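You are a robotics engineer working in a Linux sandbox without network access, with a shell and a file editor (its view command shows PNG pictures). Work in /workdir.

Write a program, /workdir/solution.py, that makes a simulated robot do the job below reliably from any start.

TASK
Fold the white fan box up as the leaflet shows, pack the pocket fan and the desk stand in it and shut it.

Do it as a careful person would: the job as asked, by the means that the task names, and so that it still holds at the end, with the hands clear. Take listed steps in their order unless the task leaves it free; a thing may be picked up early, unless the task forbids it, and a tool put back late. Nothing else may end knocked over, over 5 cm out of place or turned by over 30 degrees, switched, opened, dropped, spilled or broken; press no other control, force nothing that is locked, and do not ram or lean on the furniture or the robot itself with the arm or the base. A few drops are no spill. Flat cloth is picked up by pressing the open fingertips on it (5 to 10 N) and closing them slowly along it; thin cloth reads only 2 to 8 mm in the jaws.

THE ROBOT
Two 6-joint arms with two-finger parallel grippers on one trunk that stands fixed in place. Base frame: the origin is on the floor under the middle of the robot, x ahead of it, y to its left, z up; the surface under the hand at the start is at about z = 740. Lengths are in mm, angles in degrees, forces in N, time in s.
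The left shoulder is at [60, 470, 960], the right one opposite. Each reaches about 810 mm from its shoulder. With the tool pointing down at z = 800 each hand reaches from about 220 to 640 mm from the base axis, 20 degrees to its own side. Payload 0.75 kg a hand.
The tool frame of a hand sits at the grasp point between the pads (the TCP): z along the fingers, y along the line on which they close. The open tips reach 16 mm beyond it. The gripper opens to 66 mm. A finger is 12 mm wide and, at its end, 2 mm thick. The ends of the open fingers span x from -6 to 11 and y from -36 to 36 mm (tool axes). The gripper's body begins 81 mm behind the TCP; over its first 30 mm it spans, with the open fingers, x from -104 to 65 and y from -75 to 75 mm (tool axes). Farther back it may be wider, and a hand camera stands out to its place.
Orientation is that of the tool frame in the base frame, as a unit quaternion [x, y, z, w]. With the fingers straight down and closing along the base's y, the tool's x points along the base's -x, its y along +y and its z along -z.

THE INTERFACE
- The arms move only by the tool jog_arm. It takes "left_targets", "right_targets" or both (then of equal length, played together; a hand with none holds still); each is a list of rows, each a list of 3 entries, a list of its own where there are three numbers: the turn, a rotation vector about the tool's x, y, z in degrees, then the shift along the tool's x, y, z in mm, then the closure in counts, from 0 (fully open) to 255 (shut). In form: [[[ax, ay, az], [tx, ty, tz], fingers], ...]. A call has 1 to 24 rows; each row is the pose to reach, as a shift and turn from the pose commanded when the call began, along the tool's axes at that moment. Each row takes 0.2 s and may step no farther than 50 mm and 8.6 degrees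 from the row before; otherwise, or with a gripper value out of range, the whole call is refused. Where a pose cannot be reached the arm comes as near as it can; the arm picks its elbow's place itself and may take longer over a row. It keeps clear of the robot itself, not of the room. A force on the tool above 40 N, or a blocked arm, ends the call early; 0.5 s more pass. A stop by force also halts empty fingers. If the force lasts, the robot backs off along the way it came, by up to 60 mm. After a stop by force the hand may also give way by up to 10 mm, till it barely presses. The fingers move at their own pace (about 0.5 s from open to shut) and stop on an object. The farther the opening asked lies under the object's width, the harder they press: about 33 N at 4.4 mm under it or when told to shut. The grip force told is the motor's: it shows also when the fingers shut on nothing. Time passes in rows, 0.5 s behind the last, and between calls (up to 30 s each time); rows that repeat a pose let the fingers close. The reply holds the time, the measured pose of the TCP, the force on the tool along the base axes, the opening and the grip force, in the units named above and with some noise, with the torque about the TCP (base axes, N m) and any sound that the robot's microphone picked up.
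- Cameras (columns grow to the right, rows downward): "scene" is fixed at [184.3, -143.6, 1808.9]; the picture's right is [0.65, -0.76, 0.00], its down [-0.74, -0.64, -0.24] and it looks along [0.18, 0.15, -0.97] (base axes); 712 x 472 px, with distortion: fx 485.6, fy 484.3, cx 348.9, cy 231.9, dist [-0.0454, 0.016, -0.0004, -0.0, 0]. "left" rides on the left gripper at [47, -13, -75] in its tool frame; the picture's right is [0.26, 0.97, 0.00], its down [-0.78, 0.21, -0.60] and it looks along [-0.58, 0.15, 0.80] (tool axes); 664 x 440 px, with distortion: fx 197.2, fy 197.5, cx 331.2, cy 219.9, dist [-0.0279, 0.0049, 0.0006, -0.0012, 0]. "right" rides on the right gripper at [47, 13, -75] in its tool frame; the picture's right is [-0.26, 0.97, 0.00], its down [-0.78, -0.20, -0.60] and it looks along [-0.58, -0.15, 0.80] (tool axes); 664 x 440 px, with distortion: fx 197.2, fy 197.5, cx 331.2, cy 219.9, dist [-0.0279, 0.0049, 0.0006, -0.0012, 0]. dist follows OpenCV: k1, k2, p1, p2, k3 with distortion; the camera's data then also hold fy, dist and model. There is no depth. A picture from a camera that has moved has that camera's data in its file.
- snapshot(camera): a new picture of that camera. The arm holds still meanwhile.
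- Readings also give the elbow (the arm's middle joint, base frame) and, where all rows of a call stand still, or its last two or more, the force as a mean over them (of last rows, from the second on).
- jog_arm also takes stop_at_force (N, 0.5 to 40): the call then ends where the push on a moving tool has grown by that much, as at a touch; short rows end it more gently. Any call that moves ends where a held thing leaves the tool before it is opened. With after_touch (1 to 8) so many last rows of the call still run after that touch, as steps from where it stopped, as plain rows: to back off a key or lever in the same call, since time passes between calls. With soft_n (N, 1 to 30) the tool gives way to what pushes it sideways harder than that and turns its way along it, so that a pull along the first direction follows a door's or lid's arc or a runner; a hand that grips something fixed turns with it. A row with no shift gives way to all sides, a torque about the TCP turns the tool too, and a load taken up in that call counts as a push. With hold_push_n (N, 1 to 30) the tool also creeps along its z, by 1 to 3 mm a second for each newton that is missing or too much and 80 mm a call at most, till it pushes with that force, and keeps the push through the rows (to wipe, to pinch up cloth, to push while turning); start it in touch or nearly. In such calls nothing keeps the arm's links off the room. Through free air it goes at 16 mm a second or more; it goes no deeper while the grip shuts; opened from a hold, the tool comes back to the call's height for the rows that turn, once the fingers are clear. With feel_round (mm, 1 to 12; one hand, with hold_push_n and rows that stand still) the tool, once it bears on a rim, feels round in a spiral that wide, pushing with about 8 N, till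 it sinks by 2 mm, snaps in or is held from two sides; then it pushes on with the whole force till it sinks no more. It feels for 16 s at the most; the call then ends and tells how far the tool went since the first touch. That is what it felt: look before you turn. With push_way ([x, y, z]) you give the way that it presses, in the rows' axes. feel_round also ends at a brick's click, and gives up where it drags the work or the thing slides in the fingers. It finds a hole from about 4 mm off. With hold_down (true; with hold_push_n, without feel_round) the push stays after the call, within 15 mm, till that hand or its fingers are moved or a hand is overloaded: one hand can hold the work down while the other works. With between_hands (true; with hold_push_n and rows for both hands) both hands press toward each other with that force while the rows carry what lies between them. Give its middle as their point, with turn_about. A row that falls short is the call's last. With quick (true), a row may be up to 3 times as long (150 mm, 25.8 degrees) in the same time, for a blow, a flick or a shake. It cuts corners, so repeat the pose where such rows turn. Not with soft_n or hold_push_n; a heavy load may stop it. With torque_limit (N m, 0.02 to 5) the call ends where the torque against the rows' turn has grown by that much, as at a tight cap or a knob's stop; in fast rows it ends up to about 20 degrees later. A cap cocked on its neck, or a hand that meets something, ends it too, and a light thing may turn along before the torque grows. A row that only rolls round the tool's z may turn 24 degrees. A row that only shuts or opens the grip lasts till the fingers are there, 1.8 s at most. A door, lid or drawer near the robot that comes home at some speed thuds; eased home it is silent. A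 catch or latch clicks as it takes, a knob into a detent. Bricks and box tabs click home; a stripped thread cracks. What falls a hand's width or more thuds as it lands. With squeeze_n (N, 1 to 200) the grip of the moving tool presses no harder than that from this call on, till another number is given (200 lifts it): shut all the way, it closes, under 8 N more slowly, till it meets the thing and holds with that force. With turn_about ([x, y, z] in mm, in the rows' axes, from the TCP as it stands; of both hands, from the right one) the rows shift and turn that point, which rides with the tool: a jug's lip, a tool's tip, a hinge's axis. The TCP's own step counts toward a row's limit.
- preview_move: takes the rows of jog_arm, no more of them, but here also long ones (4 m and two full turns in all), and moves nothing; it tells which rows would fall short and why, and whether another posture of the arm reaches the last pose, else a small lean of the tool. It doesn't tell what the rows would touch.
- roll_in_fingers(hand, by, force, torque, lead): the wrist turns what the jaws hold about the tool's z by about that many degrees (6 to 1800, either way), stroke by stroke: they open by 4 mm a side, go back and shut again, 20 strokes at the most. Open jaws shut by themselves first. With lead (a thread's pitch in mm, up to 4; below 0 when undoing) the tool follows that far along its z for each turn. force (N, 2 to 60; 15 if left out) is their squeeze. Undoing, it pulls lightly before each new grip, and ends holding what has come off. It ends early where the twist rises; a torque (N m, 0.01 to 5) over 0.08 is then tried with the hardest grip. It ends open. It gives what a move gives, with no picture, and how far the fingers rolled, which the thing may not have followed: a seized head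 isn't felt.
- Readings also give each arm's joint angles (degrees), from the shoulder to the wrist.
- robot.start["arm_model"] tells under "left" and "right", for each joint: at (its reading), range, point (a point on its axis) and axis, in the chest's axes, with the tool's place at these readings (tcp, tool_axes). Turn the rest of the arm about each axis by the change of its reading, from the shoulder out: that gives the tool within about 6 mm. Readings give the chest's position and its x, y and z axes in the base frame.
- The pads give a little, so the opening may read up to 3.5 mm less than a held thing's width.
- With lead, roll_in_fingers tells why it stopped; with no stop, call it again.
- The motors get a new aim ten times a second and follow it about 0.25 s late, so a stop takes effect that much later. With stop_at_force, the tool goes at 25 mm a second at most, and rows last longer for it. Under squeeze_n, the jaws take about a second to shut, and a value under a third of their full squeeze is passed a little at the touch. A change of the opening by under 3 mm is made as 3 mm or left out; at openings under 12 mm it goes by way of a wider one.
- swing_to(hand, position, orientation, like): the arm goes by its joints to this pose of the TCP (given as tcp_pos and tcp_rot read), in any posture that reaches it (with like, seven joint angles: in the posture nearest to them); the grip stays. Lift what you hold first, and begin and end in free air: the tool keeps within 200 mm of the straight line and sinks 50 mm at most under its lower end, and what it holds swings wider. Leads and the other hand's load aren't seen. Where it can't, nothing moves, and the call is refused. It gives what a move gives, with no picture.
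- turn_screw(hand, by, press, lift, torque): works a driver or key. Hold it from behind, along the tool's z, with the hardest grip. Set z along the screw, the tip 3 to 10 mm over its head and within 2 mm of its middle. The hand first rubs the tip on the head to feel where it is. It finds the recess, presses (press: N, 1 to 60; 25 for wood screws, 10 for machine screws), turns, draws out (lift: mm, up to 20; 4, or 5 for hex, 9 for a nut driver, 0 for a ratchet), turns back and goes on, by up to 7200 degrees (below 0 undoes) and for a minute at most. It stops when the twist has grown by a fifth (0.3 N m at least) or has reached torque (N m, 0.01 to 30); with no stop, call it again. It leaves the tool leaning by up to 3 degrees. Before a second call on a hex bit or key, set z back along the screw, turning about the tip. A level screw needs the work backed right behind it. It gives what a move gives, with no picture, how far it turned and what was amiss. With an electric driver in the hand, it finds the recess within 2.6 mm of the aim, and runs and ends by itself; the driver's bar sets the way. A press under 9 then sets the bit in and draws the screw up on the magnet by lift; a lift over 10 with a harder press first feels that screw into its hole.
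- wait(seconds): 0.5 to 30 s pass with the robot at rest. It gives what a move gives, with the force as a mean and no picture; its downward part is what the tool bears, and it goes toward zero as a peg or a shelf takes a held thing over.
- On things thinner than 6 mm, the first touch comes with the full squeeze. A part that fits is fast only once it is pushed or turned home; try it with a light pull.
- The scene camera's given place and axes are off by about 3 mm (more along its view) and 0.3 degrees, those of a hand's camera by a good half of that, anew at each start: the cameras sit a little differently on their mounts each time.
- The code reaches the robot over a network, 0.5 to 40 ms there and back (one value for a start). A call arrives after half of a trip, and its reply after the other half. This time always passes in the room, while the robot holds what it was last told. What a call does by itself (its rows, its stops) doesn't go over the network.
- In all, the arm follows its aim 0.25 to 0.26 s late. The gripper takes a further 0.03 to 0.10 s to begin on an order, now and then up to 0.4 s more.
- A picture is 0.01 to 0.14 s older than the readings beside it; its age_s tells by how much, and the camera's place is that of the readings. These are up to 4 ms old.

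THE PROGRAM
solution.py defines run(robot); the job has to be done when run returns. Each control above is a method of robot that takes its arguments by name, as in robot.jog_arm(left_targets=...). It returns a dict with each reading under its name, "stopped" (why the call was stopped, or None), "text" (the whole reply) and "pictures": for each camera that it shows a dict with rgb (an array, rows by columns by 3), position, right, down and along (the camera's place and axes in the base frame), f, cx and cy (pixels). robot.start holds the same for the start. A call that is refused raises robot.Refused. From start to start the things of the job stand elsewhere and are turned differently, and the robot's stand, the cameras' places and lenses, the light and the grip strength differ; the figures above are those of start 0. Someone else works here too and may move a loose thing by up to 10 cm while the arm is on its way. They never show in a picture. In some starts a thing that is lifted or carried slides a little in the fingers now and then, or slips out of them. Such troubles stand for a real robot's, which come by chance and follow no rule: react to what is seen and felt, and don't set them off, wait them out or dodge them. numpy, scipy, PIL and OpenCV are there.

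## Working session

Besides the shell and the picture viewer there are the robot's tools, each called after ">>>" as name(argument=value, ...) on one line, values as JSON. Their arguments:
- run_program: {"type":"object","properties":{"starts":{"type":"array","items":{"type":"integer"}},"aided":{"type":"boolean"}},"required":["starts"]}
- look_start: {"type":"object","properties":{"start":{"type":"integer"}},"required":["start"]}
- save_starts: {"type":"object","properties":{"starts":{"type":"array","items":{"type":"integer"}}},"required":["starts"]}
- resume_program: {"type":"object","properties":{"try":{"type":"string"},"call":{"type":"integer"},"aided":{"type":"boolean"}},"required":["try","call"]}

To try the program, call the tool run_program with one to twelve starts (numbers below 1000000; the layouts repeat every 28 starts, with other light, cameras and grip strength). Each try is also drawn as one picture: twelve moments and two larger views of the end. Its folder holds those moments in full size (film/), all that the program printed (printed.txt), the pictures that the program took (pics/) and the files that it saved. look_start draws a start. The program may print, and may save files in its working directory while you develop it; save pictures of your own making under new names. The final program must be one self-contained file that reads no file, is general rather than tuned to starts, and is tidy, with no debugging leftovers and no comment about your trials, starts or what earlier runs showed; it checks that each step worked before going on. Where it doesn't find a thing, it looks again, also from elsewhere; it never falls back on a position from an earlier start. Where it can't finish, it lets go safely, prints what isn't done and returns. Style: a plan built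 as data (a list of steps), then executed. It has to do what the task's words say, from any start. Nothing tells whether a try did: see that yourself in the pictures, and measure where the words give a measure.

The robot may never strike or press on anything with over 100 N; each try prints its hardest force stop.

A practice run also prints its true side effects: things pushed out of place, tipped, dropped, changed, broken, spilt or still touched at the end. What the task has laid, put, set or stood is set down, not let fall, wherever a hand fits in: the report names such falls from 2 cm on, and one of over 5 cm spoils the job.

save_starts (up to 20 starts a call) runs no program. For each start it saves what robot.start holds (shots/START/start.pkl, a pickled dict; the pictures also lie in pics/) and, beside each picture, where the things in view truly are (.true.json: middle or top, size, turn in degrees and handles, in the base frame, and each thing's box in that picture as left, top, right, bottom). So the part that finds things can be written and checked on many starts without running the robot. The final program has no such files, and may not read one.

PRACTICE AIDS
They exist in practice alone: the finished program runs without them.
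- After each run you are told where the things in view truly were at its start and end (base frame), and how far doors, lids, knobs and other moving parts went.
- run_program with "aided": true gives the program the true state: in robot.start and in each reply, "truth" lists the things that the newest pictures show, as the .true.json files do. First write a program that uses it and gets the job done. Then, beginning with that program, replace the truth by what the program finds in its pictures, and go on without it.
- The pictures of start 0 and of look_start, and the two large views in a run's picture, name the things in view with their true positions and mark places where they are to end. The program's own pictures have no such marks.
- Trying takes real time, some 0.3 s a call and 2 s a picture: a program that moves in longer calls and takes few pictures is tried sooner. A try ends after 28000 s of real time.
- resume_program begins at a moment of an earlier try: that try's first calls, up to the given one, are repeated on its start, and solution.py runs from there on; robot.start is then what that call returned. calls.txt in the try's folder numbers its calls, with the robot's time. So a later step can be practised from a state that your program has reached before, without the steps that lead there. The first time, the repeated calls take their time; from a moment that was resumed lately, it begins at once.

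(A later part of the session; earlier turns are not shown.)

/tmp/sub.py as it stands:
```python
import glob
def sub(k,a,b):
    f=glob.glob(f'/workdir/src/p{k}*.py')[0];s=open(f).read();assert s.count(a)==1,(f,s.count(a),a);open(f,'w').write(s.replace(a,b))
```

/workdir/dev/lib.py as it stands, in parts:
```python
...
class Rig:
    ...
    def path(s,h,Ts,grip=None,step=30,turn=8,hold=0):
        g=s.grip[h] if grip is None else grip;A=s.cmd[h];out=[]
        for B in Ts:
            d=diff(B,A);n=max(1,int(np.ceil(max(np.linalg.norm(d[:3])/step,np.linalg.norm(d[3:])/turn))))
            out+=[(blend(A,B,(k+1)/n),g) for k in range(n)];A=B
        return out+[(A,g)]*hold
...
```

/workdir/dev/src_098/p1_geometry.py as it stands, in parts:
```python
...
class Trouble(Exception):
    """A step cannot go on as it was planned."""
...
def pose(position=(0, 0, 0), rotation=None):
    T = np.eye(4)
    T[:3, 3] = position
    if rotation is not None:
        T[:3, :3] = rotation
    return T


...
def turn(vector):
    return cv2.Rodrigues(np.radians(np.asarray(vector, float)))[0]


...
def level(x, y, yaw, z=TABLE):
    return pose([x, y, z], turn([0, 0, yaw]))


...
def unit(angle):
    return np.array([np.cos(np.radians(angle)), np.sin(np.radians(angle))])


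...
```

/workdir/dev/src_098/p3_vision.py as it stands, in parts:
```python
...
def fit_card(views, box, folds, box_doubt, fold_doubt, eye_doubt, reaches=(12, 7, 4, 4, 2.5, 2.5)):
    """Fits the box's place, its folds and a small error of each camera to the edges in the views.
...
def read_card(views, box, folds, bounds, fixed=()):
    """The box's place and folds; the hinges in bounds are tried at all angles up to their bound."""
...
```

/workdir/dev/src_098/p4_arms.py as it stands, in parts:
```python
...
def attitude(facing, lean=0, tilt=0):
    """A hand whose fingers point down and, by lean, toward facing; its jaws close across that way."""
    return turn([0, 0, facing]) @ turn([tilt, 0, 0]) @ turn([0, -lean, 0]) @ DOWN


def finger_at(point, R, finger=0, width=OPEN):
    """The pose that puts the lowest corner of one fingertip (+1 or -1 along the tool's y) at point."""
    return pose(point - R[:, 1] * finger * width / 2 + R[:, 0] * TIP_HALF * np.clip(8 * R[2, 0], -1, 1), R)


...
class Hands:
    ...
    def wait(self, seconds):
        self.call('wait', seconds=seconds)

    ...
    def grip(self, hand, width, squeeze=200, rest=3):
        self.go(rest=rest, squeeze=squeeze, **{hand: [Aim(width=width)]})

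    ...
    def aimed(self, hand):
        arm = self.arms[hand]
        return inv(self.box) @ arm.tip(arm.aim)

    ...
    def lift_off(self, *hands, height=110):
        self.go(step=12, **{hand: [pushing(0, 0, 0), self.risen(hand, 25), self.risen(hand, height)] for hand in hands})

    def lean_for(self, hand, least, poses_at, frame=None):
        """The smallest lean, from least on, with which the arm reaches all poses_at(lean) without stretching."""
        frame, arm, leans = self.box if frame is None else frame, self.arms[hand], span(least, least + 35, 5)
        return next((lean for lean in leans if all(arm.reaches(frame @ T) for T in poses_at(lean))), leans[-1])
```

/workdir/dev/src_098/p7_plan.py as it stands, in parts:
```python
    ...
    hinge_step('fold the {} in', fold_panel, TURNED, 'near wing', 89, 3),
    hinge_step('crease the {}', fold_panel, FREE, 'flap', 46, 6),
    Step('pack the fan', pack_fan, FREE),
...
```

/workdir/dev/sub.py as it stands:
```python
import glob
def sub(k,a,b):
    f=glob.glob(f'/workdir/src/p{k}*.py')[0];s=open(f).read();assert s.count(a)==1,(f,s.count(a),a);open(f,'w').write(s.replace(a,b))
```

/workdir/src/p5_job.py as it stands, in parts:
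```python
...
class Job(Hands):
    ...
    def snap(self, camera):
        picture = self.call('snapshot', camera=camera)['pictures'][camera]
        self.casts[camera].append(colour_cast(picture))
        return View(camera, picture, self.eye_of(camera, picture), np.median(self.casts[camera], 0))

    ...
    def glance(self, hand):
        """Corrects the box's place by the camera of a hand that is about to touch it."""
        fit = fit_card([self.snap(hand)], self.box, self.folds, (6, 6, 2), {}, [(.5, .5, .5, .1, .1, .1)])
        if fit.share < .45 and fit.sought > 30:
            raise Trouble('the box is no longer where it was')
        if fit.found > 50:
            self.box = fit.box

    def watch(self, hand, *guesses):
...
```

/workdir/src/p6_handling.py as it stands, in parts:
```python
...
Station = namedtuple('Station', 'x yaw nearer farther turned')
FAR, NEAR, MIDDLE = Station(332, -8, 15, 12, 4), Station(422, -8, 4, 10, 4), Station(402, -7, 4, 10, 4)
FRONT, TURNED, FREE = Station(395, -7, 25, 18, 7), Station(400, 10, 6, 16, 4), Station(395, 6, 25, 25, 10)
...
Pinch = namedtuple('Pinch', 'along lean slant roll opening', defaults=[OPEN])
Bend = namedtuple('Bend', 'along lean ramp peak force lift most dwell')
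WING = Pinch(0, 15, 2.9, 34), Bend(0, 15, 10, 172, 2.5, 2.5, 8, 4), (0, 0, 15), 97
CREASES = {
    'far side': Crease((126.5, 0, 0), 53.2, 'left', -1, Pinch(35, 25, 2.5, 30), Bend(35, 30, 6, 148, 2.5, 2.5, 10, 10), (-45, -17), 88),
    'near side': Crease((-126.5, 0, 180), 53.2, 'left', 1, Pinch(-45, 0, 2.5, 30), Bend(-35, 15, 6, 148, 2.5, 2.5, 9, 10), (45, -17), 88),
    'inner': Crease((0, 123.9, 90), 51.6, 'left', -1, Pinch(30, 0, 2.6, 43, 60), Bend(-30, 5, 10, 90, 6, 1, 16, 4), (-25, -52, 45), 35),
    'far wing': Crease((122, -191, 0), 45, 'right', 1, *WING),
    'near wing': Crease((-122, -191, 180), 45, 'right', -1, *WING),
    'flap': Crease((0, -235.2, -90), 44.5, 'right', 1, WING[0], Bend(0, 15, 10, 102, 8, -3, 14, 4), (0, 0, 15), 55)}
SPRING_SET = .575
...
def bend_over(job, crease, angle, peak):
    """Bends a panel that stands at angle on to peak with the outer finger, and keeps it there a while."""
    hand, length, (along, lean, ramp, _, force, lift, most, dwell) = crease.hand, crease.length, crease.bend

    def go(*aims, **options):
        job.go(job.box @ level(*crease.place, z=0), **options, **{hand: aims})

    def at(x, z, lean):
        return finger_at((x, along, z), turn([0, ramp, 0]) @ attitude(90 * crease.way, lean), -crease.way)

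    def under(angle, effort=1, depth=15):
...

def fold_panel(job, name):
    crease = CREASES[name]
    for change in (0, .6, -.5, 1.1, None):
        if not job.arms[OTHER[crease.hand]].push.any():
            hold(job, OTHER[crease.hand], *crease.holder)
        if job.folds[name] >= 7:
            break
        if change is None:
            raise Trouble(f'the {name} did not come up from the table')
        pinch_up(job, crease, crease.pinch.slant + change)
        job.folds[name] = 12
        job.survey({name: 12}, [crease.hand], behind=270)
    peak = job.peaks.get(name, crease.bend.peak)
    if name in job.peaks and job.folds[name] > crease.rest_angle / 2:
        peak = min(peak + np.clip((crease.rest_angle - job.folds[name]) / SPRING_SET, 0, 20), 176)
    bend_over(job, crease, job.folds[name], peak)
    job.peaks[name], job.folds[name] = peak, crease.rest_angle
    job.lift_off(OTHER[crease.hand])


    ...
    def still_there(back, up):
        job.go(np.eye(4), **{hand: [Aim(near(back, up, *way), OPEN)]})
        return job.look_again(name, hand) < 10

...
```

```bash
cd /workdir; python3 - <<'E'
import sys;sys.path.insert(0,'dev')
from sub import sub
sub(6,"Bend = namedtuple('Bend', 'along lean ramp peak force lift most dwell')","Bend = namedtuple('Bend', 'along lean peak dwell ramp force lift most', defaults=[None] * 4)")
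sub(6,"Bend(0, 15, 10, 172, 2.5, 2.5, 8, 4)","Bend(0, 15, 172, 4, 10, 2.5, 2.5, 8)")
sub(6,"Bend(35, 30, 6, 148, 2.5, 2.5, 10, 10)","Bend(35, 30, 148, 10, 6, 2.5, 2.5, 10)")
sub(6,"Bend(-35, 15, 6, 148, 2.5, 2.5, 9, 10)","Bend(-35, 15, 148, 10, 6, 2.5, 2.5, 9)")
sub(6,"Bend(-30, 5, 10, 90, 6, 1, 16, 4)","Bend(-30, 5, 90, 4, 10, 6, 1, 16)")
sub(6,"Bend(0, 15, 10, 102, 8, -3, 14, 4), (0, 0, 15), 55)","Bend(0, 5, 120, 3), (0, 0, 15), 66)")
sub(6,"(along, lean, ramp, _, force, lift, most, dwell)","(along, lean, _, dwell, ramp, force, lift, most)")
sub(6,'''def fold_panel(job, name):
''','''def wring_over(job, crease, angle, peak, opening=30):
    """Takes a panel that stands at angle by its faces and turns it about its crease; a low one is taken twice."""
    hand, length, (along, lean, _, dwell, *_) = crease.hand, crease.length, crease.bend

    def go(*aims, **options):
        job.go(job.box @ level(*crease.place, z=0), **options, **{hand: aims})

    def at(slope, point, finger=0, lean=0):
        R = turn([0, 90 - slope, 0]) @ attitude(90 * crease.way, lean)
        return finger_at((point[0], along, HALF + point[1]), R, finger, opening)

    at = partial(at, lean=job.lean_for(hand, lean, lambda lean: [at(a, 20 * unit(a), 0, lean) for a in (50, peak)],
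                                       job.box @ level(*crease.place, z=0)))
    go(Aim(at(90, (length, 95)), OPEN))
    job.glance(hand)
    for goal in [72] * (angle < 35) + [peak]:
        slope, edge = max(angle, 50), length * unit(angle) + HALF * unit(angle - 90)
        depth = min(24, (edge[1] - 1) / unit(slope)[1])
        tip, outer = edge - depth * unit(slope), -crease.way
        go(Aim(at(slope, tip + (12, 0) + 45 * unit(slope), outer), opening))
        go(at(slope, tip + (12, 0), outer), at(slope, tip + (1, 0), outer), step=7)
        go(Aim(at(slope, (length - depth) * unit(slope)), 0), step=2, rest=5, squeeze=30)
        if goal == peak:
            job.lift_off(OTHER[hand])
            job.go(**{OTHER[hand]: [pose([0, -130 * SIDE[hand], 150], attitude(90 * SIDE[hand], 27))]})
        with suppress(Slipped):
            go(*[Aim(at(a, (length - depth) * unit(a)), None, (0, 0, -3)) for a in np.linspace(slope, goal, 6)], swing=5)
            job.wait(dwell)
            angle = SPRING_SET * goal
            go(*[Aim(at(a, (length - depth) * unit(a)), None, (0, 0, 0)) for a in np.linspace(goal, max(angle, 50), 4)])
        job.grip(hand, opening)
        job.go(step=15, **{hand: [job.aimed(hand) @ pose([0, 0, -45])]})


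def fold_panel(job, name, bend=bend_over):
''')
sub(6,"    bend_over(job, crease, job.folds[name], peak)\n","    bend(job, crease, job.folds[name], peak)\n")
sub(7,"FREE, 'flap', 46, 6)","FREE, 'flap', 52, 10, bend=wring_over)")
sub(5,'''        fit = fit_card([self.snap(hand)], self.box, self.folds, (6, 6, 2), {}, [(.5, .5, .5, .1, .1, .1)])
        if fit.share < .45 and fit.sought > 30:
            raise Trouble('the box is no longer where it was')
        if fit.found > 50:
            self.box = fit.box
''','''        view = self.snap(hand)
        fit = fit_card([view], self.box, self.folds, (6, 6, 2), {}, [(.5, .5, .5, .1, .1, .1)])
        if fit.share >= .45 and fit.found > 50:
            self.box = fit.box
        elif fit.share < .45 and fit.sought > 30:
            fit = read_card([self.snap('scene'), view], self.box, self.folds, {}, self.fixed)
            if fit.share < .45 or np.linalg.norm(gap(fit.box, self.box)[:2]) > 12:
                raise Trouble('the box is no longer where it was')
''')
E
W=330 dev/w 101_start11 44 48 | tail -4; grep -E "^48 >>" runs/101_start11/out.txt; W=250 dev/w 101_start9 243 247 | tail -5;  grep -E "^247 >>" runs/101_start9/out.txt; dev/go "resume='101_start6 101_start12',first=16"
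```

```text
46 slide:28 l:27.7,146.0,28.3 e-0.4,0.9,-0.4 w20 p0,0,0 F1,-2,2 r:-37.2,-189.5,27.7 e-0.6,0.6,-1.0 w20 p0,0,0 F0,1,2 |346,77,21
47 slide:29 l:26.9,147.4,2.8 e-1.2,2.3,-0.8 w20 p0,0,-10 F-1,3,25 r:-37.7,-190.0,2.6 e-1.1,0.1,-1.1 w20 p0,0,-10 F1,1,18 |347,77,21
48 slide:36 l:67.3,60.2,3.1 e-1.8,-6.5,-0.6 w20 p2,-8,-10 F-3,4,6 r:-154.9,-191.2,3.3 e3.9,-3.8,-0.3 w21 p-8,2,-10 F9,2,7 |338,33,1
48 !! trouble slide:36 a pose was out of reach
48 >> right hand out of reach, approached as far as the arm can: row 16 (row 16: the arm would meet the robot's body; short by 4.0 mm and 1.0 degrees)
244 fold_ear:206 r:-129.8,-103.5,107.4 e-3.2,-0.8,-0.8 w54 p0,0,0 F1,1,3 |399,30,-7
245 glance right 401.4,31.2,-7.3 d 0.6,1.3,-0.1 n130 s0.90 err 2.4,1.2,-0.3
246 fold_ear:208 r:-130.0,-103.6,66.3 e-3.4,-0.8,0.2 w54 p0,0,0 F0,2,4 |399,30,-7
247 fold_ear:209 r:-131.6,-104.0,18.4 e-5.0,-1.3,3.2 w54 p0,0,0 F-1,-2,4 |399,30,-7
247 !! trouble fold_ear:209 a pose was out of reach
247 >> right hand out of reach, approached as far as the arm can: row 5 (row 5: the arm would meet the robot's body; short by 4.0 mm and 0.0 degrees)
101_start6 513
101_start12 490
```

```bash
cd /workdir; sed -i 's/Station(402, -7, 4, 10, 4)/Station(405, -7, 3, 8, 4)/' src/p6_handling.py
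```

```text
(no output)
```

>>> resume_program(try="101_start6", call=513, aided=true)

```text
start 6: the program ran to its end; ended at 802 s after 23 calls; force stops 0; side effects: fan box is still touched; picture: runs/102_start6/film.png
truly, at the start (base frame, mm): white fan box middle [390.0, 84.0, 741.0], turned -176.0 degrees; pocket fan middle [424.0, 479.0, 751.0], turned 21.0 degrees; white fan box inside top [390.0, 82.0, 743.0], turned -176.0 degrees; desk stand middle [328.0, -264.0, 748.0], turned -4.0 degrees; white fan box inner wall middle [381.0, 233.0, 741.0], turned to -0.0 degrees (shut 90.0, open 0.0); white fan box wall top middle [382.0, 204.0, 741.0], turned to -0.0 degrees (shut 90.0, open 0.0); white fan box front wall middle [384.0, 174.0, 741.0], turned to -0.0 degrees (shut 90.0, open 0.0); white fan box right lid wing middle [260.0, -104.0, 741.0], turned to 0.0 degrees (shut 90.0, open 0.0); white fan box right front ear middle [232.0, 164.0, 741.0], turned to -0.0 degrees (shut 90.0, open 0.0); white fan box right back ear middle [243.0, -16.0, 741.0], turned to 0.0 degrees (shut 90.0, open 0.0); white fan box left front ear middle [537.0, 183.0, 741.0], turned to -0.0 degrees (shut 90.0, open 0.0); white fan box lid middle [401.0, -92.0, 741.0], turned to -0.0 degrees (shut 90.0, open 0.0); white fan box back wall middle [396.0, -7.0, 741.0], turned to -0.0 degrees (shut 90.0, open 0.0); white fan box right side middle [237.0, 74.0, 741.0], turned to 0.0 degrees (shut 90.0, open 0.0); white fan box lid flap middle [406.0, -173.0, 741.0], turned to -0.0 degrees (shut 90.0, open 0.0); white fan box left side middle [543.0, 93.0, 741.0], turned to 0.0 degrees (shut 90.0, open 0.0)
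truly, at the end (base frame, mm): white fan box middle [406.0, 32.0, 741.0], turned -170.0 degrees; pocket fan middle [424.0, 479.0, 751.0], turned 21.0 degrees; white fan box inside top [406.0, 30.0, 743.0], turned -170.0 degrees; desk stand middle [335.0, -386.0, 748.0], turned -3.0 degrees; white fan box inner wall middle [396.0, 88.0, 769.0], turned to 94.2 degrees (shut 90.0, open 0.0); white fan box front wall middle [395.0, 95.0, 768.0], turned to 89.5 degrees (shut 90.0, open 0.0); white fan box wall top middle [395.0, 92.0, 795.0], turned to 85.0 degrees (shut 90.0, open 0.0); white fan box back wall middle [421.0, -58.0, 742.0], turned to 0.0 degrees (shut 90.0, open 0.0); white fan box lid flap middle [450.0, -221.0, 748.0], turned to 16.7 degrees (shut 90.0, open 0.0); white fan box right back ear middle [320.0, -45.0, 768.0], turned to 90.1 degrees (shut 90.0, open 0.0); white fan box left back ear middle [512.0, -11.0, 768.0], turned to 91.2 degrees (shut 90.0, open 0.0); white fan box right side middle [281.0, 10.0, 768.0], turned to 89.1 degrees (shut 90.0, open 0.0); white fan box left side middle [531.0, 54.0, 768.0], turned to 89.1 degrees (shut 90.0, open 0.0); white fan box lid middle [436.0, -142.0, 742.0], turned to -0.0 degrees (shut 90.0, open 0.0); white fan box left lid wing middle [555.0, -124.0, 761.0], turned to 97.3 degrees (shut 90.0, open 0.0); white fan box right lid wing middle [319.0, -166.0, 761.0], turned to 97.4 degrees (shut 90.0, open 0.0)
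truly, parts that move: white fan box inner wall turns from 90 (shut) to 0 (open) degrees: -0 at the start, -0 to 132.9 on the way, 94.2 at the end; white fan box wall top turns from 90 (shut) to 0 (open) degrees: -0 at the start, -0.7 to 87.7 on the way, 85 at the end; white fan box front wall turns from 90 (shut) to 0 (open) degrees: -0 at the start, -0.1 to 90.7 on the way, 89.5 at the end; white fan box right lid wing turns from 90 (shut) to 0 (open) degrees: 0 at the start, 0 to 169.3 on the way, 97.4 at the end; white fan box right front ear turns from 90 (shut) to 0 (open) degrees: -0 at the start, -21.7 to 150 on the way, 89.6 at the end; white fan box right back ear turns from 90 (shut) to 0 (open) degrees: 0 at the start, -21.7 to 158.2 on the way, 90.1 at the end; white fan box left front ear turns from 90 (shut) to 0 (open) degrees: -0 at the start, -27.9 to 153.8 on the way, 89.6 at the end; white fan box lid turns from 90 (shut) to 0 (open) degrees: -0 at the start, -0.1 to 0.1 on the way, -0 at the end
```

```bash
cd /workdir; dev/s 102; awk '/== 16/{f=1} /== 17/{f=0} f' runs/102_start6/out.txt | grep -E "wring|survey |!!" | sed -E 's/ \. wring_over//; s/\|[^a-z]*/|/' | cut -c1-130
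```

```text
## 102_start6 FAIL 16@513
   [16] 536 !! CRASH Traceback (most recent call last):
534 survey  404.2,29.0,9.7 d 1.2,-1.7,-0.1 n528 s0.94 err -1.8,-3.0,-0.3 rim=90/85 inner=90/94 lid=3/-0 flap*=16/17 Nfe=82/90 Nbe=
535:181 r:3.6,-278.1,97.5 e0.1,1.6,0.8 w66 p0,0,0 F-8,-4,0 |
536 !! CRASH Traceback (most recent call last):
  File "/workdir/src/p6_handling.py", line 183, in wring_over
```

```bash
cd /workdir; sed -i 's/for goal in \[72\] \* (angle < 35) + \[peak\]:/for goal in (72, peak) if angle < 35 else (peak,):/' src/p6_handling.py
```

```text
(no output)
```

>>> resume_program(try="101_start6", call=513, aided=true)

```text
start 6: the program ran to its end; ended at 1054 s after 187 calls; force stops 0; side effects: none; picture: runs/103_start6/film.png
truly, at the start (base frame, mm): white fan box middle [390.0, 84.0, 741.0], turned -176.0 degrees; pocket fan middle [424.0, 479.0, 751.0], turned 21.0 degrees; white fan box inside top [390.0, 82.0, 743.0], turned -176.0 degrees; desk stand middle [328.0, -264.0, 748.0], turned -4.0 degrees; white fan box inner wall middle [381.0, 233.0, 741.0], turned to -0.0 degrees (shut 90.0, open 0.0); white fan box wall top middle [382.0, 204.0, 741.0], turned to -0.0 degrees (shut 90.0, open 0.0); white fan box front wall middle [384.0, 174.0, 741.0], turned to -0.0 degrees (shut 90.0, open 0.0); white fan box right lid wing middle [260.0, -104.0, 741.0], turned to 0.0 degrees (shut 90.0, open 0.0); white fan box right front ear middle [232.0, 164.0, 741.0], turned to -0.0 degrees (shut 90.0, open 0.0); white fan box right back ear middle [243.0, -16.0, 741.0], turned to 0.0 degrees (shut 90.0, open 0.0); white fan box left front ear middle [537.0, 183.0, 741.0], turned to -0.0 degrees (shut 90.0, open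 0.0); white fan box lid middle [401.0, -92.0, 741.0], turned to -0.0 degrees (shut 90.0, open 0.0); white fan box back wall middle [396.0, -7.0, 741.0], turned to -0.0 degrees (shut 90.0, open 0.0); white fan box right side middle [237.0, 74.0, 741.0], turned to 0.0 degrees (shut 90.0, open 0.0); white fan box lid flap middle [406.0, -173.0, 741.0], turned to -0.0 degrees (shut 90.0, open 0.0); white fan box left side middle [543.0, 93.0, 741.0], turned to 0.0 degrees (shut 90.0, open 0.0)
truly, at the end (base frame, mm): white fan box middle [402.0, 27.0, 741.0], turned -169.0 degrees; white fan box wall top middle [391.0, 87.0, 795.0], turned to 84.7 degrees (shut 90.0, open 0.0); white fan box front wall middle [391.0, 91.0, 768.0], turned to 89.5 degrees (shut 90.0, open 0.0); white fan box inner wall middle [392.0, 84.0, 769.0], turned to 94.5 degrees (shut 90.0, open 0.0); white fan box lid flap middle [393.0, 79.0, 766.0], turned to 84.4 degrees (shut 90.0, open 0.0); white fan box right back ear middle [318.0, -50.0, 768.0], turned to 89.6 degrees (shut 90.0, open 0.0); white fan box back wall middle [414.0, -37.0, 768.0], turned to 87.8 degrees (shut 90.0, open 0.0); white fan box lid middle [404.0, 20.0, 791.0], turned to 95.4 degrees (shut 90.0, open 0.0)
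truly, parts that move: white fan box inner wall turns from 90 (shut) to 0 (open) degrees: -0 at the start, -0 to 94.5 on the way, 94.5 at the end; white fan box wall top turns from 90 (shut) to 0 (open) degrees: -0 at the start, -0 to 85 on the way, 84.7 at the end; white fan box front wall turns from 90 (shut) to 0 (open) degrees: -0 at the start, -0 to 90.5 on the way, 89.5 at the end; white fan box right lid wing turns from 90 (shut) to 0 (open) degrees: 0 at the start, 0 to 97.5 on the way, 95.9 at the end; white fan box right front ear turns from 90 (shut) to 0 (open) degrees: -0 at the start, -0 to 90 on the way, 89.6 at the end; white fan box right back ear turns from 90 (shut) to 0 (open) degrees: 0 at the start, 0 to 90.7 on the way, 89.6 at the end; white fan box left front ear turns from 90 (shut) to 0 (open) degrees: -0 at the start, -0 to 89.6 on the way, 89.6 at the end; white fan box lid turns from 90 (shut) to 0 (open) degrees: -0 at the start, -0.1 to 95.4 on the way, 95.4 at the end
```

```bash
cd /workdir; dev/s 103; awk '/== 16/{f=1} /== 17/{f=0} f' runs/103_start6/out.txt | grep -E "wring|survey |!!" | sed -E 's/ \. wring_over//; s/\|[^a-z]*/|/' | cut -c1-130
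```

```text
## 103_start6 DONE 16@513 17@559 18@606 19@628 20@649
   [17] 568 !! trouble take:443 the fan is not between the fingers
534 survey  404.2,29.3,9.7 d 1.4,-1.4,-0.2 n534 s0.94 err -1.8,-1.7,-0.3 rim=90/85 inner=90/94 lid=4/-0 flap*=15/16 Nfe=82/90 Nbe=
535:181 r:3.9,-278.5,97.3 e0.4,1.2,0.6 w66 p0,0,0 F-8,-3,-1 |
537:187 r:1.9,-301.2,46.6 e-0.7,-0.8,-0.1 w30 p0,0,0 F2,0,3 |
538:188 r:4.0,-261.2,12.4 e1.4,-0.8,0.2 w30 p0,0,0 F-5,-1,3 |
539:189 r:2.5,-253.7,27.8 e-0.1,2.4,1.5 w2 p0,0,0 F8,2,-4 |lid=4 flap=42
540:194 r:1.5,-244.2,30.9 e-1.8,1.0,-1.6 w2 p0,0,-3 F-4,-1,-3 |flap=67
541:195 |
542:197 r:2.3,-253.1,27.5 e-0.3,3.1,1.2 w2 p0,0,0 F4,2,1 |flap=45
543:198 r:1.6,-257.0,25.9 e-1.1,-0.8,-0.4 w30 p0,0,0 F-1,1,2 |lid=0 flap=36
544:199 r:-1.5,-285.7,59.5 e-0.2,-0.7,-1.2 w30 p0,0,0 F7,1,-6 |
545:187 r:2.9,-283.1,55.7 e0.3,0.5,0.0 w30 p0,0,0 F-8,0,2 |
546:188 r:5.0,-247.1,21.3 e2.3,-3.4,0.0 w30 p0,0,0 F-6,-2,3 |
547:189 r:5.5,-246.1,19.2 e2.9,2.5,1.9 w2 p0,0,0 F0,3,3 |lid=2 flap=44
548:191 l:-1.8,-4.8,109.7 e-2.8,-1.3,-0.3 w5 p0,0,0 F1,-1,-5 |
549:192 l:0.8,129.7,152.5 e0.8,-0.3,2.5 w5 p0,0,0 F6,-6,-1 |
550:194 r:2.3,-224.3,18.0 e-0.7,0.5,-1.4 w2 p0,0,-3 F-8,-6,3 |flap=116
551:195 |
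552:197 r:2.7,-244.4,19.3 e-0.6,-1.7,-1.5 w2 p0,0,0 F6,1,-1 |flap=68
553:198 r:2.5,-243.8,19.4 e-0.8,-1.1,-1.4 w30 p0,0,0 F4,1,-1 |lid=0 flap=66
554:199 r:-1.0,-259.7,61.1 e-0.3,-1.0,-1.5 w30 p0,0,0 F9,2,-4 |
559 survey  399.2,25.6,10.3 d -3.7,-4.0,0.3 n762 s0.91 err -0.8,-1.4,0.3 rim=90/85 inner=90/94 back=-4/-0 lid=5/0 flap*=61/66 Nfe=
```

```bash
cd /workdir; awk '$1>=559 && $1<=586' runs/103_start6/out.txt | grep -E "take|still|find|!!" | sed -E 's/ \. / /; s/\|[^a-z]*/|/' | cut -c1-140; grep -E " lead:|watch" runs/103_start6/out.txt | sed -E 's/ \. (lead|tuck_flap):[0-9]+//; s/ w[0-9]+//g; s/\| ([0-9]+),([-0-9]+),74[123],/|\1,\2,/' | cut -c1-150 | awk 'NR%2==1 || /watch/'
```

```text
560 take:432 l:3.7,112.2,170.9 e-0.5,-1.7,0.9 w66 p0,0,0 F-4,5,-1 |
561 still_there:425 l:67.2,432.3,115.0 e-1.6,-0.5,-1.0 w66 p0,0,0 F-5,2,-0 |
562 find fan 1 0.99 420,477,21 true 424,479,21
563 still_there:425 l:97.0,439.3,67.6 e-1.4,-0.3,-0.4 w66 p0,0,0 F-6,1,2 |fan@[418 484 751]22
564 find fan 1 0.79 417,481,21 true 417,486,22
565 take:438 l:108.3,447.7,32.8 e-2.5,0.7,-1.2 w66 p0,0,0 F0,-1,5 |fan@[361 539 751]22
566 take:439 l:110.6,447.7,33.8 e-0.2,0.6,-0.2 w66 p0,0,0 F-3,1,-2 |
567 take:440 l:111.1,447.0,5.4 e0.2,-0.1,-0.6 w66 p0,0,0 F2,-0,3 |
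568 take:441 l:109.2,447.8,3.9 e-1.6,0.7,-2.1 w0 p0,0,0 F1,0,2 |
568 !! trouble take:443 the fan is not between the fingers
578 take:432 l:1.7,109.0,169.6 e-0.1,-1.3,-0.4 w66 p0,0,0 F-5,6,-0 |
579 still_there:425 l:69.4,438.7,114.7 e0.4,-0.2,-1.3 w66 p0,0,0 F-5,1,-0 |
580 find fan 1 0.89 358,536,21 true 361,539,22
581 take:432 l:69.9,439.2,114.9 e0.8,0.3,-1.1 w66 p0,0,0 F-5,0,1 |
582 still_there:425 l:24.7,502.7,118.5 e3.7,-1.0,2.5 w66 p0,0,0 F7,-1,-2 |
583 find fan 1 0.96 357,537,22 true 361,539,22
584 still_there:425 l:49.3,510.3,66.9 e-0.3,-0.2,-1.1 w66 p0,0,0 F-6,-0,1 |
585 find fan 1 0.80 357,537,23 true 361,539,22
586 take:438 l:64.0,513.8,32.2 e-0.4,0.3,-1.8 w66 p0,0,0 F1,-0,4 |
666 watch left 401.3,28.0,10.3 d -0.4,1.7,0.1 n278 s0.87 err -0.7,3.0,0.3 rim=90/85 inner=90/94 back*=90/90 lid*=58/57 flap*=65/66 Nfe=82/90
670 l:-6.0,84.2,62.9 e0.9,-1.7,1.9 p0,-6,-3 F-5,8,2 r:-9.1,-17.7,87.0 e-0.1,0.8,-1.4 p-0,6,-6 F-6,-4,6 |402,25,10 lid=58 flap=78
672 l:-6.3,76.4,55.9 e0.6,-0.4,-0.1 p0,-5,-3 F-4,8,2 r:-9.0,-17.6,86.9 e0.0,0.8,-1.5 p-0,5,-6 F-5,-4,5 |402,25,10 flap=91
674 l:-6.3,67.7,52.0 e0.6,1.4,-1.3 p0,-5,-3 F-4,10,0 r:-8.8,-17.8,87.1 e0.2,0.6,-1.2 p-0,5,-6 F-3,-4,7 |402,25,10 flap=104
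676 l:-5.4,66.3,49.1 e1.5,-0.9,1.5 p0,-6,-2 F1,1,2 r:-7.9,-16.8,86.4 e1.1,0.1,0.4 p-0,6,-7 F-4,-5,9 |403,26,10 flap=107
678 l:-5.1,67.6,37.5 e1.8,-0.4,-0.6 p0,-6,-2 F-0,1,0 r:-7.8,-14.1,81.0 e1.2,-0.6,0.9 p-0,5,-7 F-7,-7,9 |403,26,10 lid=65
680 l:-5.6,68.4,37.0 e1.3,0.7,-1.2 p0,-6,-1 F-3,7,-1 r:-8.2,-12.4,76.4 e0.8,-0.5,-0.2 p-0,5,-10 F-4,-5,10 |403,26,10 lid=70
682 l:-5.2,67.6,37.6 e1.7,0.5,-0.6 p0,-7,-1 F-5,12,-1 r:-8.3,-12.7,69.4 e0.7,-1.9,-4.4 p-0,6,-9 F-8,-7,10 |403,26,10 flap=106
686 watch left 402.7,28.7,10.3 d 1.5,0.5,0.0 n367 s0.86 err 0.7,1.7,-0.7 rim=90/85 inner=90/94 back*=90/87 lid*=81/85 flap*=83/93 Nfe=82/90
```

```bash
cd /workdir; python3 - <<'E'
import sys;sys.path.insert(0,'dev')
from sub import sub
sub(6,"if still_there(45, 110) and still_there(15, 62):","if still_there(45, 110) and still_there(15, 62) and still_there(0, 28):")
sub(6,'''    job.go(frame, step=15, **{hand: [pose([0, 0, z]) @ grasp for z in (45, 28)]})
''','''    job.go(frame, step=15, **{hand: [pose([0, 0, 26]) @ grasp]})
''')
E
dev/go ""
```

```text
(no output)
```

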